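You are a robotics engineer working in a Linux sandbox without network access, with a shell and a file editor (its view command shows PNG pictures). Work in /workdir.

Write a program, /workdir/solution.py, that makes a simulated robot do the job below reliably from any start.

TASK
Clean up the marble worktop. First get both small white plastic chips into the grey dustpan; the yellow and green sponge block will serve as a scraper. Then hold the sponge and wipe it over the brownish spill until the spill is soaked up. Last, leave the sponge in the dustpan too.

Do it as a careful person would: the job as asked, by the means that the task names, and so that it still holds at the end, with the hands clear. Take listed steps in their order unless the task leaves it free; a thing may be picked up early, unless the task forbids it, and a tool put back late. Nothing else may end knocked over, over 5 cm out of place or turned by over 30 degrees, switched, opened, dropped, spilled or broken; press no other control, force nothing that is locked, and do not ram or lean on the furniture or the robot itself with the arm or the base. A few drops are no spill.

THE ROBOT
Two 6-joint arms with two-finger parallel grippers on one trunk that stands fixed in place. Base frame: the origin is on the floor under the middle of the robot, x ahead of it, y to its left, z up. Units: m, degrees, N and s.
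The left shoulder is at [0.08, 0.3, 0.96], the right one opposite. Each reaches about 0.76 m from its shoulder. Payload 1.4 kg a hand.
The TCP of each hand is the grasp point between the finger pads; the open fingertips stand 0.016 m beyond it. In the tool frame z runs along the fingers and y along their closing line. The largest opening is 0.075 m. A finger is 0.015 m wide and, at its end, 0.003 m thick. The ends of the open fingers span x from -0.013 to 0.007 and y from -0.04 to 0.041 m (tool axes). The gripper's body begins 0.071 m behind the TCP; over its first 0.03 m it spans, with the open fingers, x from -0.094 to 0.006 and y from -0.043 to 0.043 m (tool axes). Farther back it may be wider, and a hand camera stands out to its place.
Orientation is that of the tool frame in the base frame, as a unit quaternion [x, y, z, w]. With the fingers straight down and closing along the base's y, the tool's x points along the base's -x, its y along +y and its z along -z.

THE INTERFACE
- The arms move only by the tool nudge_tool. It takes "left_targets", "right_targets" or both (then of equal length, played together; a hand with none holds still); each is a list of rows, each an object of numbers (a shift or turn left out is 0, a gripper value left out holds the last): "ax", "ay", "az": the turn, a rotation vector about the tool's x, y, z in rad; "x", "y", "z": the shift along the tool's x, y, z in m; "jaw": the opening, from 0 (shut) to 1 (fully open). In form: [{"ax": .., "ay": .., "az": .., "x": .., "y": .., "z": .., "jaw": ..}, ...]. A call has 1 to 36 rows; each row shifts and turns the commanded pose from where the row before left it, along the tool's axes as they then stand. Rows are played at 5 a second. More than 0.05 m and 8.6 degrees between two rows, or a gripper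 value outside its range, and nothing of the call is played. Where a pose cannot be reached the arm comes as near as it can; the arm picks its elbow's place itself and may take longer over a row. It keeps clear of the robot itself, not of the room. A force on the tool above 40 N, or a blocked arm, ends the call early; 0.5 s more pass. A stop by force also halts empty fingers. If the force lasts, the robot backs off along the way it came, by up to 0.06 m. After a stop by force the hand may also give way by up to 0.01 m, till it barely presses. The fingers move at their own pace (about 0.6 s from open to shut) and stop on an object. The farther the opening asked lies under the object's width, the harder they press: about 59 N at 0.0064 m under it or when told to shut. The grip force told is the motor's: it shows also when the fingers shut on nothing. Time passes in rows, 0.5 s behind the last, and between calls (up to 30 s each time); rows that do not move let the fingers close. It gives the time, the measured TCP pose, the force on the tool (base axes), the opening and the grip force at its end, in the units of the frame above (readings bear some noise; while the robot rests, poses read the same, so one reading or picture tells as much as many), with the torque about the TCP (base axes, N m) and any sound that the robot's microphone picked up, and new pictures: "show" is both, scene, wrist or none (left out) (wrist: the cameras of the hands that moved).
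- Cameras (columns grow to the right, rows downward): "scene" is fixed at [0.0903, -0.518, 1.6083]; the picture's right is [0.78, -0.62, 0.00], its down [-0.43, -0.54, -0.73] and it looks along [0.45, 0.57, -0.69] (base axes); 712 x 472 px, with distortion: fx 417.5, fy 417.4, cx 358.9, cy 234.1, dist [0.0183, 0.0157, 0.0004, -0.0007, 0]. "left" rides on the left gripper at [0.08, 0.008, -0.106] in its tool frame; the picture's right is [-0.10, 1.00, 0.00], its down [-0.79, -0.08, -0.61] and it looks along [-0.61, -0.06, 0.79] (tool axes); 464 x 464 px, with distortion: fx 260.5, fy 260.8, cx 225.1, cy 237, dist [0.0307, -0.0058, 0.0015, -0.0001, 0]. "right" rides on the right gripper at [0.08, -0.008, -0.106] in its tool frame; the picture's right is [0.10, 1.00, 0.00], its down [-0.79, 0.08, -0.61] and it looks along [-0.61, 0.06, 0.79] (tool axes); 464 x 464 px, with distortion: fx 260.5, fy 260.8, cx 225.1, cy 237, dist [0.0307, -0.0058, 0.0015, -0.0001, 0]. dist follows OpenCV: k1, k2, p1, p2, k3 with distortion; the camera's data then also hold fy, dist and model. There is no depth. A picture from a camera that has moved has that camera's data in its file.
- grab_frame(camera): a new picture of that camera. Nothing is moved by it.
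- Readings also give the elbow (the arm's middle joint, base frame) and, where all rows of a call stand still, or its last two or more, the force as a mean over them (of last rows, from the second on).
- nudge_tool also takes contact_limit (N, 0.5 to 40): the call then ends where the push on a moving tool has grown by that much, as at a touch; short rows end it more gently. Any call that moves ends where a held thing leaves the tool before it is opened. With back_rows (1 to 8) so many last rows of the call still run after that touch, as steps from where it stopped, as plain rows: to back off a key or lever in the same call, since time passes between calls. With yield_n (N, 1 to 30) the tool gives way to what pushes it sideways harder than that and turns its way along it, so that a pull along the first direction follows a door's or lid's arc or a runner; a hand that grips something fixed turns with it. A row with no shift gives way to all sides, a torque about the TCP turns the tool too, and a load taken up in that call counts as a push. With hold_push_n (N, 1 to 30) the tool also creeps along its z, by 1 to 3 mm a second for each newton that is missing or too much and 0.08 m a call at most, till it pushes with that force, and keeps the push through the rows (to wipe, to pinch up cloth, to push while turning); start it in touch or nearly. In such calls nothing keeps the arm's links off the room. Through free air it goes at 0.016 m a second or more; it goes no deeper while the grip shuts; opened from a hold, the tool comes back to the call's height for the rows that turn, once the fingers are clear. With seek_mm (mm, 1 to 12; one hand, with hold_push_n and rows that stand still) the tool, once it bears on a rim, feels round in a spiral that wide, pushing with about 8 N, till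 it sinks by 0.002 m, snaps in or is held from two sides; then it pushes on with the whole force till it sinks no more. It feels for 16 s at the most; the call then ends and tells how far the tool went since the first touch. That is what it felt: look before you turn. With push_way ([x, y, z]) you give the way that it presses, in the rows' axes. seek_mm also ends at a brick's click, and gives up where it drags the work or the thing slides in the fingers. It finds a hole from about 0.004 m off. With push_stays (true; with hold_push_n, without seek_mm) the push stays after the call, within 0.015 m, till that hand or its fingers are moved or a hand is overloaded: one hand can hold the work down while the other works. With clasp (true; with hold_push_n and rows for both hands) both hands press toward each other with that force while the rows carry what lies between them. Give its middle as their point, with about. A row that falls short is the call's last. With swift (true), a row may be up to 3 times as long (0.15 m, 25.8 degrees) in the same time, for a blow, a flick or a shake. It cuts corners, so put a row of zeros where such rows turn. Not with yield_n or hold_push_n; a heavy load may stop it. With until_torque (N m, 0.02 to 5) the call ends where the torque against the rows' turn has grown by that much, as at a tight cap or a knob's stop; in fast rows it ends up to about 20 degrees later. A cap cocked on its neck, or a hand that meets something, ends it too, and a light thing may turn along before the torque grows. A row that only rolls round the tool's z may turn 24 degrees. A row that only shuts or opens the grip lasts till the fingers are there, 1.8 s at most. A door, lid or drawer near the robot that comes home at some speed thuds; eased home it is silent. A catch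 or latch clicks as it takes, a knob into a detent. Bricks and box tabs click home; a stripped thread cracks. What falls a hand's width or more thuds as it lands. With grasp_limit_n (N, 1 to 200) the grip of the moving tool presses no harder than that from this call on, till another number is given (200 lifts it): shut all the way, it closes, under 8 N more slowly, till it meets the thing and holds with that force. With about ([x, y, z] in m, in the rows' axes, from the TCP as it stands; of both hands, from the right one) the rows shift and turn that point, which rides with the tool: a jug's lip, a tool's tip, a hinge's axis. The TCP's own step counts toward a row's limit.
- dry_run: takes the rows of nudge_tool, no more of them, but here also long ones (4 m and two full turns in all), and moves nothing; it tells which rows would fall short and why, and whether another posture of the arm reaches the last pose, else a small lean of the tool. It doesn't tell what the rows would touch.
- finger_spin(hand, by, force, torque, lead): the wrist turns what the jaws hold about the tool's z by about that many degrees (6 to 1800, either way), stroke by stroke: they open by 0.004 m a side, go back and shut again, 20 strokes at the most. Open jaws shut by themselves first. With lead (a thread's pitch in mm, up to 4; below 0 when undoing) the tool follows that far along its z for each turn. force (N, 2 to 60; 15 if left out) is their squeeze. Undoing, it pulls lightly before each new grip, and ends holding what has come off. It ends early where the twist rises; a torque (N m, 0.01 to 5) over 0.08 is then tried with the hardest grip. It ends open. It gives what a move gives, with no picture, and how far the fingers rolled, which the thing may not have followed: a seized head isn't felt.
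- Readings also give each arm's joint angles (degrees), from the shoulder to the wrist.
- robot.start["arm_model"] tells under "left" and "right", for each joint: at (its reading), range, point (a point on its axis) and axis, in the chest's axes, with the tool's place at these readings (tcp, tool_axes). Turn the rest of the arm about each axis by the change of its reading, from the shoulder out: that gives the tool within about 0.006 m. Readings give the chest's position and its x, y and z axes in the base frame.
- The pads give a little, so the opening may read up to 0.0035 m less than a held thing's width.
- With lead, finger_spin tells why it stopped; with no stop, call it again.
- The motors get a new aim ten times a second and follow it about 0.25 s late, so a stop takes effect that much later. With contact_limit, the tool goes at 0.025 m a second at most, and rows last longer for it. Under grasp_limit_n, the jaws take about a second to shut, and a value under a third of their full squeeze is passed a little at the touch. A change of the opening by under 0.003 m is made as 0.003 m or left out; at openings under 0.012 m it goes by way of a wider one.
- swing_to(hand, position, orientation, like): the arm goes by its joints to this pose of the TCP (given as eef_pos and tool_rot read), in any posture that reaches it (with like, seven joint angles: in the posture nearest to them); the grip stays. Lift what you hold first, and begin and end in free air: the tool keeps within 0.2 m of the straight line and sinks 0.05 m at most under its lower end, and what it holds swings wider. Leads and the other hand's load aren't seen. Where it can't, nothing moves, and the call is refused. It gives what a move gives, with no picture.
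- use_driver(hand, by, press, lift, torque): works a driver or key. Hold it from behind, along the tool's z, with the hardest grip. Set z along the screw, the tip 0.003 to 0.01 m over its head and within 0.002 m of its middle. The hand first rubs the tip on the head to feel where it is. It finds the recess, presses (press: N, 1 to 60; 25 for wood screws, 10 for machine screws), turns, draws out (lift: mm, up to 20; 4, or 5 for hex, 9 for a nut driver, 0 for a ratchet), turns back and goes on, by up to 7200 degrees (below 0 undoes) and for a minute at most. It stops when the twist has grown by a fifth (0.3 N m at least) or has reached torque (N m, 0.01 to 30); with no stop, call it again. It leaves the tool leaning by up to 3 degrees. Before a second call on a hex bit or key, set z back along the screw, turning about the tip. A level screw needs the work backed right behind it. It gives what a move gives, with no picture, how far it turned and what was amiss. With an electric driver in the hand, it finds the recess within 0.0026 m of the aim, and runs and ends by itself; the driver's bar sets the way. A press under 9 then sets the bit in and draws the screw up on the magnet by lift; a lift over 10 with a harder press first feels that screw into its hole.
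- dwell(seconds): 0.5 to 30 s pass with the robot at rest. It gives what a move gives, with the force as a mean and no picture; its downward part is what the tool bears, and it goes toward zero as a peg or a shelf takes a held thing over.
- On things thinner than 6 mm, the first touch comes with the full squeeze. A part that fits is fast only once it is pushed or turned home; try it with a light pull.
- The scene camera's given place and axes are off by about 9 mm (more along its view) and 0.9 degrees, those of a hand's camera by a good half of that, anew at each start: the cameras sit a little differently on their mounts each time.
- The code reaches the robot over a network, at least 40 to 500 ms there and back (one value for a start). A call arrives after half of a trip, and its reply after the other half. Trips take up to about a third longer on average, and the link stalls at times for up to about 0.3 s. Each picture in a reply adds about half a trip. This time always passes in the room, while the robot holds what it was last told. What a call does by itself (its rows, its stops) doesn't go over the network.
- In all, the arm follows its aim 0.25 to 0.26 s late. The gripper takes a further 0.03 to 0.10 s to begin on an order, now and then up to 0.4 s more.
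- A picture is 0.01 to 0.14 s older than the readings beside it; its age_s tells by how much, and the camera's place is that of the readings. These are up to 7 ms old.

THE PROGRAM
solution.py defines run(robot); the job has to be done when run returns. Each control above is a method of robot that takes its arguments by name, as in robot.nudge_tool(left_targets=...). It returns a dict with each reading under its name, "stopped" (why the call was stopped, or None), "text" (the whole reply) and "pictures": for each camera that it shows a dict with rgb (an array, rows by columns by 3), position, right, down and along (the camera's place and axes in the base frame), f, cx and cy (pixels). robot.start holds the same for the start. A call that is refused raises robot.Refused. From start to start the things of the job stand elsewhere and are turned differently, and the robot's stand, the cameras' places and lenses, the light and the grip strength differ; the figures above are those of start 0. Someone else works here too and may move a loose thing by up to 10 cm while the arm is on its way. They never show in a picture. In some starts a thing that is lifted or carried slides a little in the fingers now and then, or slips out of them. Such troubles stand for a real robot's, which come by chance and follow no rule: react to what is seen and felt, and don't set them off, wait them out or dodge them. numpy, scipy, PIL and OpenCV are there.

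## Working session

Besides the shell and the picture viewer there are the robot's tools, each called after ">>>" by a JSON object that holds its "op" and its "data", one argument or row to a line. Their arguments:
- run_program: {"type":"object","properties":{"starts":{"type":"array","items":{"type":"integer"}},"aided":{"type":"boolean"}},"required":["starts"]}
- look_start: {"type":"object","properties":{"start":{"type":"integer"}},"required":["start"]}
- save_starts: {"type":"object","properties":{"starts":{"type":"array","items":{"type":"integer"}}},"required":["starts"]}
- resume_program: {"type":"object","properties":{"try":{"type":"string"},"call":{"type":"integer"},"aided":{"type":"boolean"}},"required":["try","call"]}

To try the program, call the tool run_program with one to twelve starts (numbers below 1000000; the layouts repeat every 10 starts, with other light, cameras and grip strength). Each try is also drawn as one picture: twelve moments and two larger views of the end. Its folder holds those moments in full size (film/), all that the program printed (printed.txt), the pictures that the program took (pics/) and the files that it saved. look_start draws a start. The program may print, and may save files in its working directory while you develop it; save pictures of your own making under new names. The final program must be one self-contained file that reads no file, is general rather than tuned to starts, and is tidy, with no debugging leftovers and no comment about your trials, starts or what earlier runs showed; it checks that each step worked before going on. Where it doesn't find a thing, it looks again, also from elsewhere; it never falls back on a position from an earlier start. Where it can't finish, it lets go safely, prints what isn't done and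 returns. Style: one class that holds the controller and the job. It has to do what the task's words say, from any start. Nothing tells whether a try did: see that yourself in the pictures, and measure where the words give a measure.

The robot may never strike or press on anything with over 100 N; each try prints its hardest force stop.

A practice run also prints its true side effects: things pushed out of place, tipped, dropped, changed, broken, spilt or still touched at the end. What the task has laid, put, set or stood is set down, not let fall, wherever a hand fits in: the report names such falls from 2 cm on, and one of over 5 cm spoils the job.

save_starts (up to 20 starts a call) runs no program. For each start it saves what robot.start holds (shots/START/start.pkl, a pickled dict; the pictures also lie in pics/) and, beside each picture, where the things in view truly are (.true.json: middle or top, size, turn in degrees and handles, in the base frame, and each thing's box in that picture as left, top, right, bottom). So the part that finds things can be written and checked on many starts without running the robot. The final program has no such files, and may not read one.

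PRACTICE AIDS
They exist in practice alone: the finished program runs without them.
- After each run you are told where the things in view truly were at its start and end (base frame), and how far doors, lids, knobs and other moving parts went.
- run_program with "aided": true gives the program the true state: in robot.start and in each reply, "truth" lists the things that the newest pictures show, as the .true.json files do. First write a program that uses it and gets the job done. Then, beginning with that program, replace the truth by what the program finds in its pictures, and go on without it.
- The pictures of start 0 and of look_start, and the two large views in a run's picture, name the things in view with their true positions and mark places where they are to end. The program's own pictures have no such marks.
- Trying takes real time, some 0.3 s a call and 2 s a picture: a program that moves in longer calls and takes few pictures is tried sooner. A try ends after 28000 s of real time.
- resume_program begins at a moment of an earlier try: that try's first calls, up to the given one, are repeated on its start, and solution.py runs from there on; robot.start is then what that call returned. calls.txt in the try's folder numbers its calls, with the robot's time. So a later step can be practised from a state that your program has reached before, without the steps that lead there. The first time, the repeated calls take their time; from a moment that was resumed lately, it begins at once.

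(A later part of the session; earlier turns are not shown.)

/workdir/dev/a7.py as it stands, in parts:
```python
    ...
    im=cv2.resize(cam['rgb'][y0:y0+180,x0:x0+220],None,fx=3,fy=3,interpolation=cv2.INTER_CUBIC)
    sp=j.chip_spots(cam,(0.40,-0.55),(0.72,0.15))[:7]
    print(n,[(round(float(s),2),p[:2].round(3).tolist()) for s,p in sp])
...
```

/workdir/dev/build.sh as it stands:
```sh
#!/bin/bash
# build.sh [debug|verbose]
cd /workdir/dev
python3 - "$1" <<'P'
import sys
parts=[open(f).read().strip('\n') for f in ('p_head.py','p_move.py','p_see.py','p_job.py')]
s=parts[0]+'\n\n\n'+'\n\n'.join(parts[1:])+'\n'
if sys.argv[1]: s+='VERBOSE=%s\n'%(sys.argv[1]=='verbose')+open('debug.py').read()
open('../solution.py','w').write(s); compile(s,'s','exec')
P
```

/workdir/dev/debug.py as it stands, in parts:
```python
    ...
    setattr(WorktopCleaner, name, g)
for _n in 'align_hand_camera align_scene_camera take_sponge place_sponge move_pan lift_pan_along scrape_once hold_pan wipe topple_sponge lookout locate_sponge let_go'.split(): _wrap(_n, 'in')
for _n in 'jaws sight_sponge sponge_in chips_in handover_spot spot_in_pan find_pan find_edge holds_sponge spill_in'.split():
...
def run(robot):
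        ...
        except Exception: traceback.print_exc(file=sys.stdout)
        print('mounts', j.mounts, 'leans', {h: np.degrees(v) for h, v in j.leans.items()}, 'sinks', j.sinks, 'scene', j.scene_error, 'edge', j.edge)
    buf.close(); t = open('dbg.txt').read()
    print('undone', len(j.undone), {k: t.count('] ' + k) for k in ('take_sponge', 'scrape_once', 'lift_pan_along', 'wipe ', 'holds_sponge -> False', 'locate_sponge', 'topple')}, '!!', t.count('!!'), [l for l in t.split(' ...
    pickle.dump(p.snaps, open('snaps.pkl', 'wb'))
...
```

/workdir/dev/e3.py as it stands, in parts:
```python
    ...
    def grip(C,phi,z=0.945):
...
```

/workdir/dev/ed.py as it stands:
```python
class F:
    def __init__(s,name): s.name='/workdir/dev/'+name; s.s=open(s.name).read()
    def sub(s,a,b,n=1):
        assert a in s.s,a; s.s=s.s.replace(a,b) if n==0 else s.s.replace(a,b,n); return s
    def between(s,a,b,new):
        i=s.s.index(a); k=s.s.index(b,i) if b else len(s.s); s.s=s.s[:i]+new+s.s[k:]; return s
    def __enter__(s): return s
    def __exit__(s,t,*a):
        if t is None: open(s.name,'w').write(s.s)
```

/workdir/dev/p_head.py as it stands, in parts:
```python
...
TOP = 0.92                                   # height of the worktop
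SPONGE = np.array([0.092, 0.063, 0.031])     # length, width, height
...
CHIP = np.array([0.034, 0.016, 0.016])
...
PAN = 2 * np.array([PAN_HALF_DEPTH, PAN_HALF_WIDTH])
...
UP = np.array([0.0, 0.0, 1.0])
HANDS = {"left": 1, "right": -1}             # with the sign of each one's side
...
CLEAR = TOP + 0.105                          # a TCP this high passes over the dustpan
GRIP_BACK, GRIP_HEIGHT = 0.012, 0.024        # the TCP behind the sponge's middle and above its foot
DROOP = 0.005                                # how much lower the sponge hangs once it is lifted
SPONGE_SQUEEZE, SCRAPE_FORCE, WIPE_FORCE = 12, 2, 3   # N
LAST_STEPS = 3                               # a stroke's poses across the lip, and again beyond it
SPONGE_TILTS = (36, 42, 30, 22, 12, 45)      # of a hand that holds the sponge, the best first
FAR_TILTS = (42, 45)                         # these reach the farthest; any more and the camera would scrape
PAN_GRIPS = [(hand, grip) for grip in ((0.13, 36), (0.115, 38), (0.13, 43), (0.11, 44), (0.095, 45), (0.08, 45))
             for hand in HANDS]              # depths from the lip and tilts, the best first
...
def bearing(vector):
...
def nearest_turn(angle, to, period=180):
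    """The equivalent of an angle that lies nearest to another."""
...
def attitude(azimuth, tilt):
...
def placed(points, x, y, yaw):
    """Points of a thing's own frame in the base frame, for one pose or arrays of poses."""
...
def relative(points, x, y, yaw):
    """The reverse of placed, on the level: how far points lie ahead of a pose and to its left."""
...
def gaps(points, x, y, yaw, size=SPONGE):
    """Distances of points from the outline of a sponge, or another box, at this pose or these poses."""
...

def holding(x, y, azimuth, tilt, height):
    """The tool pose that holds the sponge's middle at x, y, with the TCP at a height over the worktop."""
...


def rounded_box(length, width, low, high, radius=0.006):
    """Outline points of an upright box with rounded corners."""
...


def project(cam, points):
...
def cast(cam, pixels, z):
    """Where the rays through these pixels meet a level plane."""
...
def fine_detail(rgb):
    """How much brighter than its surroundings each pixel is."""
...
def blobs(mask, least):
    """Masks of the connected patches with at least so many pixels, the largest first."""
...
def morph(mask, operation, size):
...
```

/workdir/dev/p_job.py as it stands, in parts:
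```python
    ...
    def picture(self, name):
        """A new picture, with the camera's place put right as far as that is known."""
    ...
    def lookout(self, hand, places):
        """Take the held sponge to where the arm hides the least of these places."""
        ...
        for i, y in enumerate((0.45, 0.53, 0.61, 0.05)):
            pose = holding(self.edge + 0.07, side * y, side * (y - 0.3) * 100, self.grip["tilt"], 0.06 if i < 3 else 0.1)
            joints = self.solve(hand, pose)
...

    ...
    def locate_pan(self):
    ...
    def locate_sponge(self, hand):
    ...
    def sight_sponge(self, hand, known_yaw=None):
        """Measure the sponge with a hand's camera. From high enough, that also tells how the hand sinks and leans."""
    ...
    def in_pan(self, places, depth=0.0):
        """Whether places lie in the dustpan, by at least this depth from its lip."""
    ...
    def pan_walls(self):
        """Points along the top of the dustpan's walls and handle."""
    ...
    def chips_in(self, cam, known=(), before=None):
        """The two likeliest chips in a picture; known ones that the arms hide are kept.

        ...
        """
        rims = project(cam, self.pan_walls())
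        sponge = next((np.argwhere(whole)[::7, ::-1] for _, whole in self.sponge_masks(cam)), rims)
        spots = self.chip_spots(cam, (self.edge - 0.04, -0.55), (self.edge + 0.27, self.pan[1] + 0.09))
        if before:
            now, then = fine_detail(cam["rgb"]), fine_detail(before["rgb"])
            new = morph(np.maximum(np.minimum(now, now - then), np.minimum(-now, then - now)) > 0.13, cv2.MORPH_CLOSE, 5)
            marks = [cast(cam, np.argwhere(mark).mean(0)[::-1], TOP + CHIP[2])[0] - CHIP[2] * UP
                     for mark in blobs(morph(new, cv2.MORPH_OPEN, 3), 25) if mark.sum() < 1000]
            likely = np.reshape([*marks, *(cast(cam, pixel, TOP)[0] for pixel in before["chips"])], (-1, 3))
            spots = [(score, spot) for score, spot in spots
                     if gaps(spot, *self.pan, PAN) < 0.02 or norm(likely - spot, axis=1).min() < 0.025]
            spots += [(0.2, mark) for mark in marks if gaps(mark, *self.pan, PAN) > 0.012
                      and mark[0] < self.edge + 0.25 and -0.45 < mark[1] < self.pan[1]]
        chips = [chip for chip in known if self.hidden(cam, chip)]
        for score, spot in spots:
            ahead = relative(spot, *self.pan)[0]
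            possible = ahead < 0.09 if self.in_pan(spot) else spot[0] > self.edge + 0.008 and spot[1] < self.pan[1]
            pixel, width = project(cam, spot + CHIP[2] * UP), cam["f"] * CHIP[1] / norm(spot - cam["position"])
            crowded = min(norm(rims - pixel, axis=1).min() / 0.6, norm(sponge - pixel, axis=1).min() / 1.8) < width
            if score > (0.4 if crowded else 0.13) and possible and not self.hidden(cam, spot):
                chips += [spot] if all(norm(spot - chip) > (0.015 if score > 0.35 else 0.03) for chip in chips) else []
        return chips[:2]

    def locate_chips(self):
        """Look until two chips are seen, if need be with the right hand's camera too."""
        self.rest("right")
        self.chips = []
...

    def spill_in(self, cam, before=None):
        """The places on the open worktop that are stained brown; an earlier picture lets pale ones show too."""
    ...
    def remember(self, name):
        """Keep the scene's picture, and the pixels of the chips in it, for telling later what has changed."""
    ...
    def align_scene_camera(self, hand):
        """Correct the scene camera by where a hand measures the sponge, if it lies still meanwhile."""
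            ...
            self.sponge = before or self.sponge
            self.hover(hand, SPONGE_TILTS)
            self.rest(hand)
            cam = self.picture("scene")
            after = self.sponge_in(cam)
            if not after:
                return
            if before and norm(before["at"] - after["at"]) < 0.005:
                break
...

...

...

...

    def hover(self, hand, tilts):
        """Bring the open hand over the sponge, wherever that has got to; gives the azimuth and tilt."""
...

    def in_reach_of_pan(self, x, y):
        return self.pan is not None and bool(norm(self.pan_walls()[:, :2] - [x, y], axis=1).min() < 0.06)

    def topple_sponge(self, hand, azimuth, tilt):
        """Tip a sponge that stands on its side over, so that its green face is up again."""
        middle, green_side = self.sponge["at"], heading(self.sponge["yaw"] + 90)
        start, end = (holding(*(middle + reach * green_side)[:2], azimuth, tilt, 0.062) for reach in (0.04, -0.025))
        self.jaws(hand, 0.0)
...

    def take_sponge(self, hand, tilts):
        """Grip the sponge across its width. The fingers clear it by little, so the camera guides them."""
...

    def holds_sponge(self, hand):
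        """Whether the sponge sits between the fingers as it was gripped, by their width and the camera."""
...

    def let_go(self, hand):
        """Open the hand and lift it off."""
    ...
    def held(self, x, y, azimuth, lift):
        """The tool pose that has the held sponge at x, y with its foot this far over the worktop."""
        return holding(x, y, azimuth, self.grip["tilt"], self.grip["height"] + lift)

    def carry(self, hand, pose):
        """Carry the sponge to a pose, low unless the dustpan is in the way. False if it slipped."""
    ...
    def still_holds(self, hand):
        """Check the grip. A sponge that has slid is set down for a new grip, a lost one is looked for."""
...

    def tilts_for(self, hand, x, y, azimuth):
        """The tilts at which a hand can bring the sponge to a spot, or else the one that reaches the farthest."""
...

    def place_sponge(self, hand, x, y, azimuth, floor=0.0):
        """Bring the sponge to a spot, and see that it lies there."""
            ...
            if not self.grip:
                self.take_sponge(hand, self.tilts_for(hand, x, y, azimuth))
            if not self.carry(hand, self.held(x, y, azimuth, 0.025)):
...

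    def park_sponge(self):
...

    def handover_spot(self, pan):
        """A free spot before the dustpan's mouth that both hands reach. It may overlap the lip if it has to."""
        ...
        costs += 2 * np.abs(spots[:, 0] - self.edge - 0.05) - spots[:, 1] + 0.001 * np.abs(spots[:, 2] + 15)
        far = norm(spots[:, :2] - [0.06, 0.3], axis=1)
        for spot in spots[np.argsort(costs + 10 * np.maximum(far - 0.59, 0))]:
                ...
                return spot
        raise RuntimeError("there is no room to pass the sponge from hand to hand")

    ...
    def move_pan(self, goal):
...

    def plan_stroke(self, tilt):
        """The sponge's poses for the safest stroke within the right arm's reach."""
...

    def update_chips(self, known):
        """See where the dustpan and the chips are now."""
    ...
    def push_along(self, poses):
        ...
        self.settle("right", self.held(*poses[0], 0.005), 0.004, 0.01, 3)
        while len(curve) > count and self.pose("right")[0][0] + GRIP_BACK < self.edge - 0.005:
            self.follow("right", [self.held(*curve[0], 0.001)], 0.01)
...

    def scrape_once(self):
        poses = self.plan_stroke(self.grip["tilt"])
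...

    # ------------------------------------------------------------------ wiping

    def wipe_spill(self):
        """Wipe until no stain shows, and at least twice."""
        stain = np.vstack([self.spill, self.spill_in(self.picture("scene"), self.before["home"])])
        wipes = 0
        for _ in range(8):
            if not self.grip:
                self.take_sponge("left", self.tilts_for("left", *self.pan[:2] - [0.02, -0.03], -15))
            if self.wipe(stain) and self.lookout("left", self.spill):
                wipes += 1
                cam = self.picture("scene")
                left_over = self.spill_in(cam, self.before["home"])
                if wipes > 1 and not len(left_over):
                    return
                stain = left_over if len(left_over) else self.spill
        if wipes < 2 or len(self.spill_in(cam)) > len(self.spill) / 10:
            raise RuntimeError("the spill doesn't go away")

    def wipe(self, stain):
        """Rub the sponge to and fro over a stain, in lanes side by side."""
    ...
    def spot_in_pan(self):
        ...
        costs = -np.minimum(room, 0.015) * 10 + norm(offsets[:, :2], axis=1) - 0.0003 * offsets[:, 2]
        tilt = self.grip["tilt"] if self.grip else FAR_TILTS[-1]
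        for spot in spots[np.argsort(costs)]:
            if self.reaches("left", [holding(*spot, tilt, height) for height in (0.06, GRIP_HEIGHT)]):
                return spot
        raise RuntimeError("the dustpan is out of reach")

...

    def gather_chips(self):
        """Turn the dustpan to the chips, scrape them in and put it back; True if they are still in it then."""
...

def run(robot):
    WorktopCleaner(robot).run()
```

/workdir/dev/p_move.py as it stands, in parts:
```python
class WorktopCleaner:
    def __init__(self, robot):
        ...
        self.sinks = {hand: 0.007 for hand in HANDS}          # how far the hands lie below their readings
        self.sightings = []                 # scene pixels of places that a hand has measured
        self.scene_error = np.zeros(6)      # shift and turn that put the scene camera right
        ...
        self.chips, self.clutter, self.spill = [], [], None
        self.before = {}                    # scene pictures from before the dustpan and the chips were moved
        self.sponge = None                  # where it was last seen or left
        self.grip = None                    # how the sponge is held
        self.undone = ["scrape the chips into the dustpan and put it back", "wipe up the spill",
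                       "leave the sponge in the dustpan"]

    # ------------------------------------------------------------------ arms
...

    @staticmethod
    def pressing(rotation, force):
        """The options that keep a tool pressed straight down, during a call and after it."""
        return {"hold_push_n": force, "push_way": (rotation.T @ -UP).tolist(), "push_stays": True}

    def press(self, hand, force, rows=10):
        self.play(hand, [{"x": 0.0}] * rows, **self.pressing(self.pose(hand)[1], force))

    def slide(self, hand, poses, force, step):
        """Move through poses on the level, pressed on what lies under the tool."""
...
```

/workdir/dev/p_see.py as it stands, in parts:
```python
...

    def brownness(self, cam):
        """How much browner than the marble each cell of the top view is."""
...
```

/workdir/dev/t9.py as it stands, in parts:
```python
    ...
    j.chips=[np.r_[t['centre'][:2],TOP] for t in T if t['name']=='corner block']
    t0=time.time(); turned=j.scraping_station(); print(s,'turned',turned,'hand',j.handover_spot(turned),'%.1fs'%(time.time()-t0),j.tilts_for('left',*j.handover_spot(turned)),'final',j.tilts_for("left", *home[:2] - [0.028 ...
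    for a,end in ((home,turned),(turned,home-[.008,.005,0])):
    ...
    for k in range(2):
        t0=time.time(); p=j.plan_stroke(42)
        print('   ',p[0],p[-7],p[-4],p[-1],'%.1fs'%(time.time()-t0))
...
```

```bash
cd /workdir/dev && cat > e1.py <<'E'
from ed import F
with F('p_head.py') as f:
    f.sub('''GRIP_BACK, GRIP_HEIGHT = 0.012, 0.024        # the TCP behind the sponge's middle and above its foot
''','''GRIP_HEIGHT = 0.024                          # of the TCP above the sponge's foot
''')
    f.between('SPONGE_TILTS =','PAN_GRIPS =','''# Holds on the sponge, the best first: the hand's tilt, and how far the TCP lies behind the sponge's middle.
HOLDS = [(36, 0.012), (42, 0.012), (30, 0.012), (22, 0.012), (12, 0.012), (45, 0.012), (45, 0.026)]
FAR_HOLDS = [(42, 0.012), (45, 0.012), (45, 0.026), (45, 0.037)]   # with more tilt the camera would scrape
''')
    f.between('def holding','def rounded_box','''def holding(x, y, azimuth, hold, height):
    """The tool pose that holds the sponge's middle at x, y, with the TCP at a height over the worktop."""
    tilt, back = hold
    return placed([(-back, 0, height)], x, y, azimuth)[0], attitude(azimuth, tilt)


''')
with F('p_move.py') as f:
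    f.sub('''        self.sightings = []  ''','''        self.disparity = np.zeros(3)        # the right hand's measure of a place less the left one's
        self.sightings = []  ''')
    f.sub('''        self.before = {}   ''','''        self.tried = []                     # where the chips lay that strokes were aimed at
        self.before = {}   ''')
    f.sub('''        self.undone = ["scrape the chips into the dustpan and put it back", "wipe up the spill",
                       "leave the sponge in the dustpan"]
''','''        self.undone = {"chips": "scrape the chips into the dustpan and put it back",
                       "spill": "wipe up the spill", "sponge": "leave the sponge in the dustpan"}
''')
with F('p_job.py') as f:
    f.sub('self.grip["tilt"], 0.06 if','self.grip["hold"], 0.06 if')
    f.between('''        rims = project(cam, self.pan_walls())''','    def locate_chips','''        rims = project(cam, self.pan_walls())
        sponge = next((np.argwhere(whole)[::7, ::-1] for _, whole in self.sponge_masks(cam)), rims)
        spots = self.chip_spots(cam, (self.edge - 0.04, -0.55), (self.edge + 0.27, self.pan[1] + 0.09))
        if before:
            marks = self.new_marks(cam, before["rgb"])
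            likely = np.reshape([*marks, *(cast(cam, pixel, TOP)[0] for pixel in before["chips"])], (-1, 3))
            spots = [(score, spot) for score, spot in spots
                     if gaps(spot, *self.pan, PAN) < 0.02 or norm(likely - spot, axis=1).min(initial=1) < 0.025]
            spots += [(0.2, mark) for mark in marks if mark[0] < self.edge + 0.25 and mark[1] > -0.45
                      and (np.ravel(relative(mark, *self.pan)) < -PAN / 2 - [0.012, 0.04]).any()]

        def plausible(score, spot):
            ahead = relative(spot, *self.pan)[0]
            possible = ahead < 0.09 if self.in_pan(spot) else spot[0] > self.edge + 0.008 and spot[1] < self.pan[1]
            pixel, width = project(cam, spot + CHIP[2] * UP), cam["f"] * CHIP[1] / norm(spot - cam["position"])
            crowded = min(norm(rims - pixel, axis=1).min() / 0.6, norm(sponge - pixel, axis=1).min() / 1.8) < width
            return score > (0.4 if crowded else 0.13) and possible and not self.hidden(cam, spot)

        # One chip can show as two spots close together, so such pairs come last.
        chips = [chip for chip in known if self.hidden(cam, chip)]
        for (apart, least), (score, spot) in product(((0.03, 0), (0.015, 0.25)), [s for s in spots if plausible(*s)]):
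            if score > least and all(norm(spot - chip) > apart for chip in chips):
                chips.append(spot)
        return chips[:2]

''')
    f.sub('''            self.hover(hand, SPONGE_TILTS)
            self.rest(hand)
''','''            measured = self.hover(hand, HOLDS)
            self.rest(hand)
''')
    f.sub('''            if not after:
                return
''','''            if not (measured and after):
                return
''')
    f.between('    def hover(','    def in_reach_of_pan','''    def choose_hold(self, hand, holds):
        """The azimuth and the hold with which a hand reaches the sponge, and its pose above; or None."""
        x, y, _ = self.sponge["at"]
        height = 0.052 + self.sponge["standing"] * (SPONGE[1] - SPONGE[2]) + self.in_reach_of_pan(x, y) * 0.02
        nearer = nearest_turn(self.sponge["yaw"], bearing(self.sponge["at"] - [0.06, 0.3 * HANDS[hand], 0]))
        for hold, azimuth in product(holds + FAR_HOLDS, (nearer, nearer - np.copysign(180, nearer))):
            low, high = (holding(x, y, azimuth, hold, h) for h in (GRIP_HEIGHT, height))
            if self.reaches(hand, [low, high]):
                return azimuth, hold, self.above(hand, high, TOP + height + 0.023)
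        return None

    def hover(self, hand, holds):
        """Bring the open hand over the sponge, wherever that has got to; gives the azimuth and hold, or None."""
        for _ in range(6):
            if not self.sponge:
                self.locate_sponge(hand)
            aim, planned = self.sponge["at"], self.choose_hold(hand, holds)
            if not planned:
                return None
            over = planned[2]
            if self.go(hand, (over[0] + 0.005 * UP, over[1])):
                self.settle(hand, over, 0.006, tries=1)
            if self.sight_sponge(hand) and norm((self.sponge["at"] - aim)[:2]) < 0.02:
                choice = self.choose_hold(hand, holds)
                if choice and abs(choice[0] - planned[0]) < 15:
                    return choice[:2]
        raise RuntimeError("the hand can't get over the sponge")

''')
    f.sub('def topple_sponge(self, hand, azimuth, tilt):','def topple_sponge(self, hand, azimuth, hold):')
    f.sub('azimuth, tilt, 0.062)','azimuth, hold, 0.062)')
    f.between('    def take_sponge(','    def holds_sponge','''    def take_sponge(self, hand, holds):
        """Pick the sponge up. If it lies too far on the other side, the other hand brings it nearer."""
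        for _ in range(6):
            choice = self.hover(hand, holds)
            if not choice and self.sponge["at"][1] * HANDS[hand] > 0:
                raise RuntimeError("the sponge is out of reach")
            if not choice:
                self.rest(hand)
                self.pass_sponge("left" if hand == "right" else "right")
            elif self.sponge["standing"]:
                self.topple_sponge(hand, *choice)
            elif self.grip_sponge(hand, *choice):
                return
            else:
                self.let_go(hand)
        raise RuntimeError("the sponge can't be gripped")

    def grip_sponge(self, hand, azimuth, hold):
        """Grip the sponge across its width and lift it. The fingers clear it by little, so the camera guides them."""
        for _ in range(4):
            (x, y, foot), azimuth = self.sponge["at"], nearest_turn(self.sponge["yaw"], azimuth)
            foot = np.clip(foot - TOP, -0.003, 0.008)
            self.settle(hand, holding(x, y, azimuth, hold, foot + SPONGE[2] + 0.02), 0.003)
            if not self.sight_sponge(hand, azimuth) or self.sponge["standing"]:
                return False
            (x, y, _), (position, rotation) = self.sponge["at"], self.pose(hand)
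            ahead, left = relative(position, x, y, azimuth)
            skew = nearest_turn(self.sponge["yaw"] - bearing(rotation[:, 1]) - 90, 0)
            if abs(skew) > 20 or abs(left) > 0.025:
                return False
            if abs(left) < 0.002 and abs(ahead + hold[1]) < 0.008 and abs(skew) < 4:
                self.settle(hand, holding(x, y, azimuth, hold, foot + GRIP_HEIGHT), 0.003, 0.008, 2)
                self.jaws(hand, 0.0, SPONGE_SQUEEZE)
                position, rotation = self.pose(hand)
                self.grip = {"hand": hand, "hold": hold, "height": position[2] - TOP + DROOP}
                self.follow(hand, [(position + 0.035 * UP, rotation)], 0.012)
                return self.holds_sponge(hand)
        return False

''')
    f.sub('self.grip["tilt"], self.grip["height"] + lift','self.grip["hold"], self.grip["height"] + lift')
    f.between('    def tilts_for','    def place_sponge','''    def holds_for(self, hand, x, y, azimuth):
        """The holds with which a hand can bring the sponge to a spot, or else the one that reaches the farthest."""
        return [hold for hold in HOLDS if self.reaches(
            hand, [holding(x, y, azimuth, hold, height) for height in (GRIP_HEIGHT, 0.06)])] or FAR_HOLDS[-1:]

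''')
    f.sub('self.tilts_for(','self.holds_for(',0)
    f.sub('''    def handover_spot(self, pan):''','''    def pass_sponge(self, hand):
        """Lay the sponge down for the other hand."""
        self.place_sponge(hand, *self.handover_spot(self.pan))
        self.rest(hand)

    def handover_spot(self, pan):''')
    f.between('''        far = norm(spots[:, :2] - [0.06, 0.3], axis=1)''','''        raise RuntimeError("there is no room''','''        costs += 10 * np.maximum(norm(spots[:, :2] - [0.06, 0.3], axis=1) - 0.595, 0)
        for spot in spots[np.argsort(costs)]:
            needs = [("left", spot - self.disparity, HOLDS[-1]), ("left", spot, HOLDS[-1]), ("right", spot, FAR_HOLDS[0])]
            if all(self.reaches(hand, [holding(*place, hold, height) for height in (0.06, GRIP_HEIGHT)])
                   for hand, place, hold in needs):
                return spot
''')
    f.between('    def plan_stroke(','    def update_chips','''    def plan_stroke(self, hold):
        """A chip and the sponge's poses for the safest stroke within the right arm's reach, or None."""
        walls, options, reached = self.pan_walls()[::2], [], {}
        for chip in self.loose_chips():
            other = next((each for each in self.chips if each is not chip), None)
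            tries = sum(norm(chip - place) < 0.015 for place in self.tried)
            for shape in STROKE_SHAPES if tries < 3 else ():
                track, poses = self.stroke(chip, *shape, STROKE_DEPTHS[0])
                cost = self.stroke_cost(track, poses, other, walls) + 2 * abs(chip[1] - self.pan[1]) + 3 * tries
                cost += 12 * abs(relative(track[-1], *self.pan)[1][0] + 0.04)
                cost += 0.5 * (shape[2] > 0) + 40 * abs(shape[4] - 0.006)
                options += [(cost - 25 * depth, chip, (*shape, depth)) for depth in STROKE_DEPTHS]
        for _, chip, shape in sorted(options, key=lambda option: option[0])[:2500]:
            poses = self.stroke(chip, *shape)[1]
            for pose, height in [(poses[-1], 0.05), (poses[0], 0.055), *product(poses[::5], [GRIP_HEIGHT + DROOP])]:
                key = (*np.round(pose, 3), height)
                if key not in reached:
                    reached[key] = self.reaches("right", [holding(*pose, hold, height)])
                if not reached[key]:
                    break
            else:
                return chip, poses
        return None

''')
    f.sub('self.pose("right")[0][0] + GRIP_BACK < self.edge - 0.005','self.pose("right")[0][0] < self.edge - 0.017')
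    f.between('    def scrape_once','    # ------------------------------------------------------------------ wiping','''    def scrape_once(self, chip, poses):
        self.hold_pan()
        if self.carry("right", self.held(*poses[0], 0.03)):
            self.tried.append(chip)
            self.push_along(poses)
            self.still_holds("right")
        self.rest("left")
        self.jaws("left", 1.0)
        self.survey([each for each in self.chips if gaps(each, *poses.T).min() > CHIP[0]])

    def scrape_chips(self):
        """Scrape until no chip is left outside, and lay the sponge down for the left hand; True if all are in."""
        for _ in range(14):
            if len(self.chips) < 2 and not self.loose_chips():
                if self.grip:
                    self.pass_sponge("right")
                self.locate_chips()
            if not self.loose_chips():
                break
            if not self.grip:
                self.take_sponge("right", FAR_HOLDS)
                self.survey(self.chips)
                continue
            stroke = self.plan_stroke(self.grip["hold"])
            if not stroke:
                break
            self.scrape_once(*stroke)
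        if self.grip:
            self.pass_sponge("right")
        self.rest("right")
        return not self.loose_chips()

''')
    f.sub('''        tilt = self.grip["tilt"] if self.grip else FAR_TILTS[-1]''','''        hold = self.grip["hold"] if self.grip else HOLDS[-1]''')
    f.sub('[holding(*spot, tilt, height) for height in (0.06, GRIP_HEIGHT)]):\n                return spot\n        raise RuntimeError("the dustpan is','[holding(*spot, hold, height) for height in (0.06, GRIP_HEIGHT)]):\n                return spot\n        raise RuntimeError("the dustpan is')
    f.between('    def gather_chips','def run(robot)','''    def turn_pan(self):
        """Turn the dustpan to face the chips, and lay the sponge before it for the right hand."""
        self.move_pan(self.scraping_station)
        self.locate_chips()
        if "turned" not in self.before:
            self.remember("turned")
        self.pass_sponge("left")
        laid = self.sponge["at"]
        self.align_scene_camera("right")
        if norm((self.sponge["at"] - laid)[:2]) < 0.035:
            self.disparity = (self.sponge["at"] - laid) * [1, 1, 0]
        self.locate_pan()
        self.clutter = self.find_clutter(self.picture("scene"), self.edge)

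    def gather_chips(self):
        """Scrape the chips into the dustpan and put it back; True if they are in it then."""
        for _ in range(3):
            self.turn_pan()
            scraped = self.scrape_chips()
            self.park_sponge()
            self.move_pan(lambda: self.pan_home - [0.008, 0.005, 0])
            self.chips = self.chips_in(self.picture("scene"), before=self.before["home"])
            if not (scraped and self.loose_chips(0.025)):
                break
        return bool(self.chips) and not self.loose_chips(0.025)

    def work(self):
        self.get_ready()
        if self.gather_chips():
            del self.undone["chips"]
        if self.wipe_spill():
            del self.undone["spill"]
        self.place_sponge("left", *self.spot_in_pan(), floor=0.003)
        del self.undone["sponge"]

    def clear_hand(self, hand):
        """Set down what a hand still holds, and take it aside."""
        position, rotation = self.pose(hand)
        if self.grip and self.grip["hand"] == hand:
            self.follow(hand, [(np.r_[position[:2], TOP + self.grip["height"] - 0.002], rotation)], 0.01)
        if self.state[f"{hand}_width"] < 0.07:
            self.let_go(hand)
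        self.rest(hand)

    def run(self):
        for step, *arguments in [(self.work,), (self.clear_hand, "left"), (self.clear_hand, "right")]:
            try:
                step(*arguments)
            except (RuntimeError, self.robot.Refused) as trouble:
                print(f"Stopped: {trouble}.")
        if self.undone:
            print(f"Not done: {'; '.join(self.undone.values())}.")


''')
    f.between('    def wipe_spill','    def wipe(','''    def wipe_spill(self):
        """Wipe at least twice, and until no stain shows; True if it is gone."""
        stain = left_over = np.vstack([self.spill, self.spill_in(self.picture("scene"), self.before["home"])])
        wipes = 0
        for _ in range(8):
            if not self.grip:
                self.take_sponge("left", self.holds_for("left", *self.pan[:2] - [0.02, -0.03], -15))
            if self.wipe(stain) and self.lookout("left", self.spill):
                wipes += 1
                left_over = self.spill_in(self.picture("scene"), self.before["home"])
                if wipes > 1 and not len(left_over):
                    break
                stain = left_over if len(left_over) else self.spill
        return len(left_over) < len(self.spill) / 10

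''')
with F('p_head.py') as f:
    f.sub('''LAST_STEPS = 3  ''','''STROKE_SHAPES = list(product(range(40, 151, 10), (12, 24), (-45, 35),
                             (-0.07, -0.045, -0.02, 0.005, 0.03), (-0.01, 0.006, 0.022)))
STROKE_DEPTHS = (0.12, 0.105, 0.09)          # how far behind the dustpan's lip a chip is left
LAST_STEPS = 3  ''')
with F('p_see.py') as f:
    f.sub('''    def brownness(''','''    @staticmethod
    def new_marks(cam, earlier):
        """The places of small bright or dark things that an earlier picture doesn't show."""
        now, then = fine_detail(cam["rgb"]), fine_detail(earlier)
        new = np.maximum(np.minimum(now, now - then), np.minimum(-now, then - now)) > 0.13
        return [cast(cam, np.argwhere(mark).mean(0)[::-1], TOP + CHIP[2])[0] - CHIP[2] * UP
                for mark in blobs(morph(morph(new, cv2.MORPH_CLOSE, 5), cv2.MORPH_OPEN, 3), 25) if mark.sum() < 1000]

    def brownness(''')
with F('t9.py') as f:
    f.sub('tilts_for','holds_for',0); f.sub('j.plan_stroke(42)','j.plan_stroke((42,.012))[1]')
with F('debug.py') as f:
    f.sub("l.startswith('Stopped')","l.startswith(('Stopped', 'Not done'))")
    f.sub("'edge', j.edge","'edge', j.edge, 'disp', j.disparity")
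    f.sub("topple_sponge lookout","topple_sponge grip_sponge lookout")
E
python3 e1.py && ./build.sh debug && python3 t9.py 1 9 2 0; grep -n "tilt" p_job.py | cut -c1-120
```

```text
1 turned [ 0.588 -0.01  88.   ] hand [  0.522  -0.13  -30.   ] 0.1s [(45, 0.026)] final [(45, 0.037)]
  leg left (0.095, 45) [ 0.551 -0.018 39.667] 0.8s
  leg right (0.115, 38) [ 0.588 -0.01  88.   ] 0.5s
  leg right (0.115, 38) [ 0.558 -0.052 30.   ] 0.9s
  leg left (0.095, 45) [ 0.616 -0.069  1.   ] 0.3s
    [ 0.642 -0.355 10.   ] [ 0.613 -0.202 21.381] [ 0.638 -0.143 22.   ] [ 0.597 -0.042 22.   ] 0.7s
    [  0.492  -0.427 -30.   ] [ 0.587 -0.206  7.701] [ 0.63  -0.148 10.   ] [ 0.612 -0.047 10.   ] 0.3s
9 turned [ 0.538 -0.01  88.   ] hand [  0.472  -0.13  -15.   ] 0.0s [(45, 0.012), (45, 0.026)] final [(42, 0.012), (45, 0.012), (45, 0.026)]
  leg left (0.115, 38) [ 0.501 -0.018 39.667] 0.7s
  leg right (0.13, 36) [ 0.538 -0.01  88.   ] 0.5s
  leg right (0.13, 36) [ 0.508 -0.052 30.   ] 0.7s
  leg left (0.115, 38) [ 0.566 -0.069  1.   ] 0.2s
    [ 0.648 -0.338 20.   ] [ 0.558 -0.203 14.097] [ 0.595 -0.145 10.   ] [ 0.578 -0.044 10.   ] 0.7s
    [ 0.638 -0.275 40.   ] [ 0.565 -0.202 23.919] [ 0.588 -0.143 22.   ] [ 0.547 -0.042 22.   ] 0.3s
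2 turned [ 0.538  0.04  88.   ] hand [  0.492  -0.11  -15.   ] 0.0s [(45, 0.012), (45, 0.026)] final [(36, 0.012), (42, 0.012), (45, 0.012), (45, 0.026)]
  leg left (0.13, 36) [ 0.5    0.05  49.333] 0.8s
  leg right (0.13, 36) [ 0.538  0.04  88.   ] 0.4s
  leg right (0.115, 38) [ 0.501  0.032 39.667] 0.7s
  leg left (0.13, 36) [ 0.566 -0.019  1.   ] 0.3s
    [  0.554  -0.234 -20.   ] [ 0.558 -0.153 15.078] [ 0.595 -0.095 10.   ] [ 0.578  0.006 10.   ] 0.7s
    [ 0.637 -0.363 20.   ] [ 0.563 -0.152 21.684] [ 0.588 -0.093 22.   ] [ 0.547  0.008 22.   ] 0.3s
0 turned [ 0.538  0.09  88.   ] hand [  0.492  -0.07  -15.   ] 0.0s [(36, 0.012), (42, 0.012), (45, 0.012), (45, 0.026)] final [(36, 0.012), (42, 0.012), (30, 0.012), (45, 0.012), (45, 0.026)]
  leg left (0.13, 36) [ 0.5    0.1   49.333] 0.8s
  leg right (0.11, 44) [ 0.538  0.09  88.   ] 0.5s
  leg right (0.11, 44) [ 0.501  0.082 39.667] 0.8s
  leg left (0.13, 36) [0.566 0.031 1.   ] 0.3s
    [ 0.651 -0.372 20.   ] [ 0.549 -0.108 22.089] [ 0.574 -0.049 22.   ] [ 0.533  0.052 22.   ] 0.8s
    [ 0.651 -0.204 20.   ] [ 0.592 -0.109 13.827] [ 0.526 -0.046 10.   ] [ 0.509  0.055 10.   ] 0.8s
379:    def pan_grip(pan, depth, tilt, lift=0.0):
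381:        return placed([(depth - PAN_HALF_DEPTH, PAN_HALF_WIDTH, 0.01 + 0.12 * depth + lift)], *pan)[0], attitude(pan
```

```bash
cd /workdir/dev && cat > e2.py <<'E'
from ed import F
with F('p_job.py') as f:
    f.sub('*self.pan[:2] - [0.02, -0.03], -15))','*self.pan[:2] + [-0.03, 0.04], -30))')
with F('t9.py') as f:
    f.sub('*home[:2] - [0.028, -0.025], -15','*home[:2] - [0.038, -0.035], -30')
E
python3 e2.py && ./build.sh debug && python3 t9.py 1 9 2 0 | grep final
```

```text
1 turned [ 0.588 -0.01  88.   ] hand [  0.522  -0.13  -30.   ] 0.1s [(45, 0.026)] final [(45, 0.012), (45, 0.026)]
9 turned [ 0.538 -0.01  88.   ] hand [  0.472  -0.13  -15.   ] 0.0s [(45, 0.012), (45, 0.026)] final [(36, 0.012), (42, 0.012), (45, 0.012), (45, 0.026)]
2 turned [ 0.538  0.04  88.   ] hand [  0.492  -0.11  -15.   ] 0.0s [(45, 0.012), (45, 0.026)] final [(36, 0.012), (42, 0.012), (30, 0.012), (45, 0.012), (45, 0.026)]
0 turned [ 0.538  0.09  88.   ] hand [  0.492  -0.07  -15.   ] 0.0s [(36, 0.012), (42, 0.012), (45, 0.012), (45, 0.026)] final [(36, 0.012), (42, 0.012), (30, 0.012), (45, 0.012), (45, 0.026)]
```

>>> {"op": "run_program", "data": {
  "starts": [1,9,3,4,5,8],
  "aided": true
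}}

```text
start 1: the program ran to its end; ended at 552 s after 339 calls; force stops 0; side effects: none; picture: runs/015_start1/film.png
truly, at the start (base frame, m): corner block middle [0.636, -0.285, 0.928], turned 59.0 degrees; dustpan middle [0.678, -0.06, 0.952], turned -180.0 degrees; corner block middle [0.546, -0.377, 0.928], turned 39.0 degrees; sponge middle [0.571, 0.269, 0.936]; work glove middle [0.796, 0.323, 0.929]; work glove middle [0.83, -0.23, 0.929]
truly, at the end (base frame, m): corner block middle [0.615, -0.071, 0.932], turned -43.0 degrees; dustpan middle [0.678, -0.067, 0.952], turned -178.0 degrees; corner block middle [0.597, -0.105, 0.932], turned -51.0 degrees; sponge middle [0.6, 0.0, 0.94]
truly, parts that move: worktop drill direction switch slides from -4 (shut) to 4 (open) mm: 4 at the start, 4 to 4 on the way, 4 at the end; worktop drill trigger slides from 0 (shut) to 7 (open) mm: -0 at the start, -0 to -0 on the way, -0 at the end; top near drawer runner slides from 0 (shut) to 400 (open) mm: 0 at the start, 0 to 0 on the way, 0 at the end
undone 0 {'take_sponge': 5, 'scrape_once': 2, 'lift_pan_along': 5, 'wipe ': 2, 'holds_sponge -> False': 0, 'locate_sponge': 0, 'topple': 0} !! 4 []

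start 9: the program ran to its end; ended at 472 s after 300 calls; force stops 0; side effects: none; picture: runs/015_start9/film.png
truly, at the start (base frame, m): corner block middle [0.597, -0.217, 0.928], turned -141.0 degrees; dustpan middle [0.628, -0.06, 0.952], turned -180.0 degrees; corner block middle [0.63, -0.27, 0.928], turned -66.0 degrees; sponge middle [0.526, 0.254, 0.936]; work glove middle [0.746, 0.323, 0.929]
truly, at the end (base frame, m): corner block middle [0.654, -0.168, 0.931], turned 170.0 degrees; dustpan middle [0.629, -0.062, 0.952], turned -179.0 degrees; corner block middle [0.58, -0.066, 0.932], turned -111.0 degrees; sponge middle [0.539, -0.01, 0.942]
truly, parts that move: worktop drill direction switch slides from -4 (shut) to 4 (open) mm: 4 at the start, 4 to 4 on the way, 4 at the end; worktop drill trigger slides from 0 (shut) to 7 (open) mm: -0 at the start, -0 to -0 on the way, -0 at the end; middle near drawer runner slides from 0 (shut) to 400 (open) mm: 0 at the start, 0 to 0 on the way, 0 at the end
undone 0 {'take_sponge': 5, 'scrape_once': 1, 'lift_pan_along': 4, 'wipe ': 2, 'holds_sponge -> False': 0, 'locate_sponge': 0, 'topple': 0} !! 0 []

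start 3: the program ran to its end; ended at 512 s after 321 calls; force stops 0; side effects: none; picture: runs/015_start3/film.png
truly, at the start (base frame, m): corner block middle [0.553, -0.315, 0.928], turned 73.0 degrees; dustpan middle [0.628, -0.01, 0.952], turned -180.0 degrees; corner block middle [0.624, -0.283, 0.928], turned 111.0 degrees; sponge middle [0.502, 0.409, 0.936]; work glove middle [0.746, 0.373, 0.929]
truly, at the end (base frame, m): corner block middle [0.588, -0.026, 0.932], turned -85.0 degrees; dustpan middle [0.637, -0.019, 0.952], turned -179.0 degrees; corner block middle [0.569, -0.018, 0.932], turned 91.0 degrees; sponge middle [0.555, 0.041, 0.941]
truly, parts that move: worktop drill trigger slides from 0 (shut) to 7 (open) mm: -0 at the start, -0 to -0 on the way, -0 at the end; worktop drill direction switch slides from -4 (shut) to 4 (open) mm: 4 at the start, 4 to 4 on the way, 4 at the end
undone 0 {'take_sponge': 5, 'scrape_once': 2, 'lift_pan_along': 4, 'wipe ': 2, 'holds_sponge -> False': 0, 'locate_sponge': 0, 'topple': 0} !! 0 []

start 4: the program ran to its end; ended at 905 s after 600 calls; force stops 0; side effects: none; picture: runs/015_start4/film.png
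truly, at the start (base frame, m): corner block middle [0.48, -0.227, 0.928], turned -73.0 degrees; dustpan middle [0.628, -0.01, 0.952], turned -180.0 degrees; corner block middle [0.595, -0.157, 0.928], turned 168.0 degrees; sponge middle [0.565, 0.408, 0.936]; work glove middle [0.746, 0.373, 0.929]
truly, at the end (base frame, m): corner block middle [0.549, -0.008, 0.932], turned -89.0 degrees; dustpan middle [0.616, -0.015, 0.952], turned 179.0 degrees; corner block middle [0.567, -0.011, 0.932], turned 95.0 degrees; sponge middle [0.575, 0.049, 0.94]
truly, parts that move: worktop drill direction switch slides from -4 (shut) to 4 (open) mm: 4 at the start, 4 to 4 on the way, 4 at the end; worktop drill trigger slides from 0 (shut) to 7 (open) mm: -0 at the start, -0 to -0 on the way, -0 at the end; top near drawer runner slides from 0 (shut) to 400 (open) mm: 0 at the start, 0 to 0 on the way, 0 at the end
undone 1 {'take_sponge': 9, 'scrape_once': 2, 'lift_pan_along': 12, 'wipe ': 2, 'holds_sponge -> False': 0, 'locate_sponge': 0, 'topple': 0} !! 0 ['Not done: scrape the chips into the dustpan and put it back.']

start 5: the program ran to its end; ended at 478 s after 315 calls; force stops 0; side effects: none; picture: runs/015_start5/film.png
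truly, at the start (base frame, m): corner block middle [0.661, -0.21, 0.928], turned -22.0 degrees; dustpan middle [0.628, -0.01, 0.952], turned -180.0 degrees; corner block middle [0.644, -0.325, 0.928], turned -76.0 degrees; sponge middle [0.496, 0.407, 0.936]
truly, at the end (base frame, m): corner block middle [0.554, 0.023, 0.932], turned -68.0 degrees; dustpan middle [0.619, -0.011, 0.952], turned -179.0 degrees; corner block middle [0.572, -0.004, 0.932], turned -114.0 degrees; sponge middle [0.53, -0.059, 0.942]
truly, parts that move: worktop drill trigger slides from 0 (shut) to 7 (open) mm: -0 at the start, -0 to -0 on the way, -0 at the end; worktop drill direction switch slides from -4 (shut) to 4 (open) mm: 4 at the start, 4 to 4 on the way, 4 at the end
undone 0 {'take_sponge': 5, 'scrape_once': 2, 'lift_pan_along': 4, 'wipe ': 2, 'holds_sponge -> False': 0, 'locate_sponge': 0, 'topple': 0} !! 2 []

start 8: the program ran to its end; ended at 537 s after 305 calls; force stops 0; side effects: none; picture: runs/015_start8/film.png
truly, at the start (base frame, m): corner block middle [0.52, -0.132, 0.928], turned 75.0 degrees; dustpan middle [0.628, 0.04, 0.952], turned -180.0 degrees; corner block middle [0.544, -0.175, 0.928], turned 11.0 degrees; sponge middle [0.496, 0.41, 0.936]; top near drawer runner middle [0.705, -0.356, 0.818], slid to 0.0 (shut 0.0, open 0.4)
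truly, at the end (base frame, m): corner block middle [0.519, 0.129, 0.932], turned 100.0 degrees; dustpan middle [0.627, 0.026, 0.952], turned 179.0 degrees; corner block middle [0.586, 0.054, 0.932], turned -95.0 degrees; sponge middle [0.549, -0.012, 0.94]
truly, parts that move: top near drawer runner slides from 0 (shut) to 400 (open) mm: 0 at the start, 0 to 0 on the way, 0 at the end; worktop drill trigger slides from 0 (shut) to 7 (open) mm: -0 at the start, -0 to -0 on the way, -0 at the end; worktop drill direction switch slides from -4 (shut) to 4 (open) mm: 4 at the start, 4 to 4 on the way, 4 at the end
undone 0 {'take_sponge': 5, 'scrape_once': 1, 'lift_pan_along': 5, 'wipe ': 2, 'holds_sponge -> False': 0, 'locate_sponge': 0, 'topple': 0} !! 3 []
```

```bash
cd /workdir/dev && for r in 1 5 8; do grep -n '!!' ../runs/015_start$r/dbg.txt | cut -c1-220; done; for r in 9 8 4; do echo == $r; grep "chips_in\|scrape_once\|TRUE corner\|move_pan" ../runs/015_start$r/dbg.txt | cut -c1-130 | head -32; done
```

```text
181:   !! 143 None ["left hand out of reach, approached as far as the arm can: row 3 (row 3: the arm can't take that pose from this posture; short by 0.019 m and 0.0 degrees)", "left joints allow a turn about the tool's 
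219:   !! 171 None ["left hand out of reach, approached as far as the arm can: row 3 (row 3: the arm can't take that pose from this posture; short by 0.015 m and 0.0 degrees)", "left joints allow a turn about the tool's 
336:   !! 261 stopped in row 4 (left hand): the held thing left the tool; the commanded pose is now the measured one ["left joints allow a turn about the tool's z of: [170.0, -70.0]", 'stopped in row 4 (left hand): the h
358:   !! 278 None ["left hand out of reach, approached as far as the arm can: row 1 (row 1: the arm can't take that pose from this posture; short by 0.0 m and 5.0 degrees)", "left joints allow a turn about the tool's z 
81:   !! 69 None ["left hand out of reach, approached as far as the arm can: row 1 (row 1: the arm can't take that pose from this posture; short by 0.0 m and 5.0 degrees)", "left joints allow a turn about the tool's z of
323:   !! 256 None ["left hand out of reach, approached as far as the arm can: row 1 (row 1: the arm can't take that pose from this posture; short by 0.0 m and 4.0 degrees)", "left joints allow a turn about the tool's z 
100:   !! 85 None ["right hand out of reach, approached as far as the arm can: row 1 (row 1: the arm can't take that pose from this posture; short by 0.0 m and 4.0 degrees)", "right joints allow a turn about the tool's z
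263:   !! 209 stopped in row 6 (right hand): the held thing left the tool; the commanded pose is now the measured one ["right joints allow a turn about the tool's z of: [140.0, -90.0]", 'stopped in row 6 (right hand): th
286:   !! 227 None ["right hand out of reach, approached as far as the arm can: row 1 (row 1: the arm can't take that pose from this posture; short by 0.0 m and 3.0 degrees)", "right joints allow a turn about the tool's 
== 9
    TRUE corner [0.597, -0.217, 0.928] -141.0 0 [0.92, 0.936]
    TRUE corner [0.63, -0.27, 0.928] -66.0 0 [0.92, 0.936]
[30] chips_in -> ([ 0.599 -0.223  0.92 ], [ 0.632 -0.276  0.92 ])  
[50 63s] move_pan 
[89] chips_in -> ([ 0.632 -0.276  0.92 ], [ 0.599 -0.222  0.92 ])  
[142] chips_in -> ([ 0.632 -0.282  0.92 ], [ 0.599 -0.228  0.92 ])  
[142 203s] scrape_once [ 0.632 -0.282  0.92 ] <(23, 3)>
     TRUE corner [0.654, 0.078, 0.931] -105.0 90 [0.923, 0.939]
     TRUE corner [0.547, 0.006, 0.932] -20.0 1 [0.924, 0.94]
 [169] chips_in -> ([0.549 0.001 0.92 ], [ 0.566 -0.002  0.92 ])  
[204 304s] move_pan 
     TRUE corner [0.643, -0.022, 0.931] -146.0 90 [0.923, 0.939]
     TRUE corner [0.517, -0.002, 0.932] -63.0 1 [0.924, 0.94]
     TRUE corner [0.654, -0.168, 0.931] 170.0 90 [0.923, 0.939]
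     TRUE corner [0.578, -0.065, 0.932] -108.0 0 [0.924, 0.94]
[243] chips_in -> ([ 0.582 -0.073  0.92 ])  
== 8
    TRUE corner [0.52, -0.132, 0.928] 75.0 0 [0.92, 0.936]
    TRUE corner [0.544, -0.175, 0.928] 11.0 0 [0.92, 0.936]
[30] chips_in -> ([ 0.526 -0.141  0.92 ], [ 0.552 -0.184  0.92 ])  
[52 71s] move_pan 
[91] chips_in -> ([ 0.526 -0.141  0.92 ], [ 0.553 -0.185  0.92 ])  
[138] chips_in -> ([ 0.524 -0.134  0.92 ], [ 0.546 -0.177  0.92 ])  
[138 224s] scrape_once [ 0.546 -0.177  0.92 ] <(23, 3)>
     TRUE corner [0.441, 0.053, 0.933] -170.0 1 [0.925, 0.941]
     TRUE corner [0.516, 0.119, 0.932] -6.0 91 [0.924, 0.94]
 [165] chips_in -> ([0.445 0.047 0.92 ], [0.522 0.114 0.92 ])  
[197 331s] move_pan 
     TRUE corner [0.43, 0.061, 0.933] -173.0 1 [0.925, 0.941]
     TRUE corner [0.51, 0.121, 0.932] -10.0 91 [0.924, 0.94]
     TRUE corner [0.401, 0.108, 0.933] 140.0 1 [0.925, 0.941]
     TRUE corner [0.499, 0.092, 0.932] -57.0 91 [0.924, 0.94]
     TRUE corner [0.519, 0.129, 0.932] 100.0 0 [0.924, 0.94]
     TRUE corner [0.586, 0.054, 0.932] -95.0 90 [0.924, 0.94]
[250] chips_in -> ([0.592 0.049 0.92 ], [0.523 0.11  0.92 ])  
== 4
    TRUE corner [0.48, -0.227, 0.928] -73.0 0 [0.92, 0.936]
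    TRUE corner [0.595, -0.157, 0.928] 168.0 0 [0.92, 0.936]
[30] chips_in -> ([ 0.471 -0.22   0.92 ], [ 0.688 -0.101  0.92 ])  
[52 61s] move_pan 
[91] chips_in -> ([ 0.471 -0.22   0.92 ], [ 0.587 -0.154  0.92 ])  
[146] chips_in -> ([ 0.59  -0.147  0.92 ], [ 0.476 -0.214  0.92 ])  
[146 192s] scrape_once [ 0.59  -0.147  0.92 ] <(23, 3)>
     TRUE corner [0.54, 0.043, 0.932] -173.0 1 [0.924, 0.94]
 [174] chips_in -> ([0.541 0.046 0.92 ], [ 0.476 -0.214  0.92 ])  
[174 242s] scrape_once [ 0.476 -0.214  0.92 ] <(23, 3)>
     TRUE corner [0.536, 0.035, 0.932] -3.0 1 [0.924, 0.94]
     TRUE corner [0.539, 0.052, 0.932] 179.0 1 [0.924, 0.94]
 [200] chips_in -> ([0.537 0.038 0.92 ], [0.541 0.055 0.92 ])  
[234 335s] move_pan 
     TRUE corner [0.508, 0.0, 0.932] -54.0 1 [0.924, 0.94]
     TRUE corner [0.524, 0.007, 0.932] 128.0 1 [0.924, 0.94]
     TRUE corner [0.549, -0.004, 0.932] -94.0 1 [0.924, 0.94]
     TRUE corner [0.565, -0.008, 0.932] 88.0 1 [0.924, 0.94]
[273] chips_in -> ([ 0.566 -0.004  0.92 ], [ 0.677 -0.1    0.92 ])  
[273 401s] move_pan 
     TRUE corner [0.485, 0.031, 0.932] -44.0 1 [0.924, 0.94]
     TRUE corner [0.498, 0.041, 0.932] 138.0 1 [0.924, 0.94]
     TRUE corner [0.539, 0.036, 0.932] -2.0 1 [0.924, 0.94]
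     TRUE corner [0.544, 0.054, 0.932] -180.0 1 [0.924, 0.94]
[310] chips_in -> ([0.545 0.057 0.92 ], [0.54  0.039 0.92 ])  
[373 543s] move_pan 
     TRUE corner [0.508, -0.004, 0.932] -54.0 1 [0.924, 0.94]
     TRUE corner [0.526, 0.004, 0.932] 129.0 1 [0.924, 0.94]
     TRUE corner [0.544, -0.007, 0.932] -94.0 1 [0.924, 0.94]
     TRUE corner [0.563, -0.012, 0.932] 88.0 1 [0.924, 0.94]
[412] chips_in -> ([ 0.544 -0.002  0.92 ], [ 0.675 -0.063  0.92 ])  
[412 608s] move_pan 
```

```bash
cd /workdir/dev && sed -i 's/j.chip_spots(cam,(0.40,-0.55),(0.72,0.15))\[:7\]/j.chip_spots(cam,(0.40,-0.55),(0.72,0.15))[:9]/' a7.py && rm -f /tmp/v.png; python3 a7.py 015_start4 30 412
```

```text
30 [(0.47, [0.459, -0.216]), (0.29, [0.573, -0.151]), (0.27, [0.673, -0.097]), (0.26, [0.674, -0.123]), (0.25, [0.426, 0.115]), (0.25, [0.677, -0.059]), (0.13, [0.678, 0.004]), (0.12, [0.425, 0.085]), (0.11, [0.679, 0.017])]
412 [(0.48, [0.546, -0.01]), (0.48, [0.529, -0.005]), (0.36, [0.656, -0.066]), (0.31, [0.656, -0.117]), (0.31, [0.654, -0.13]), (0.29, [0.656, -0.092]), (0.19, [0.662, -0.015]), (0.14, [0.662, 0.01]), (0.1, [0.427, 0.138])]
```

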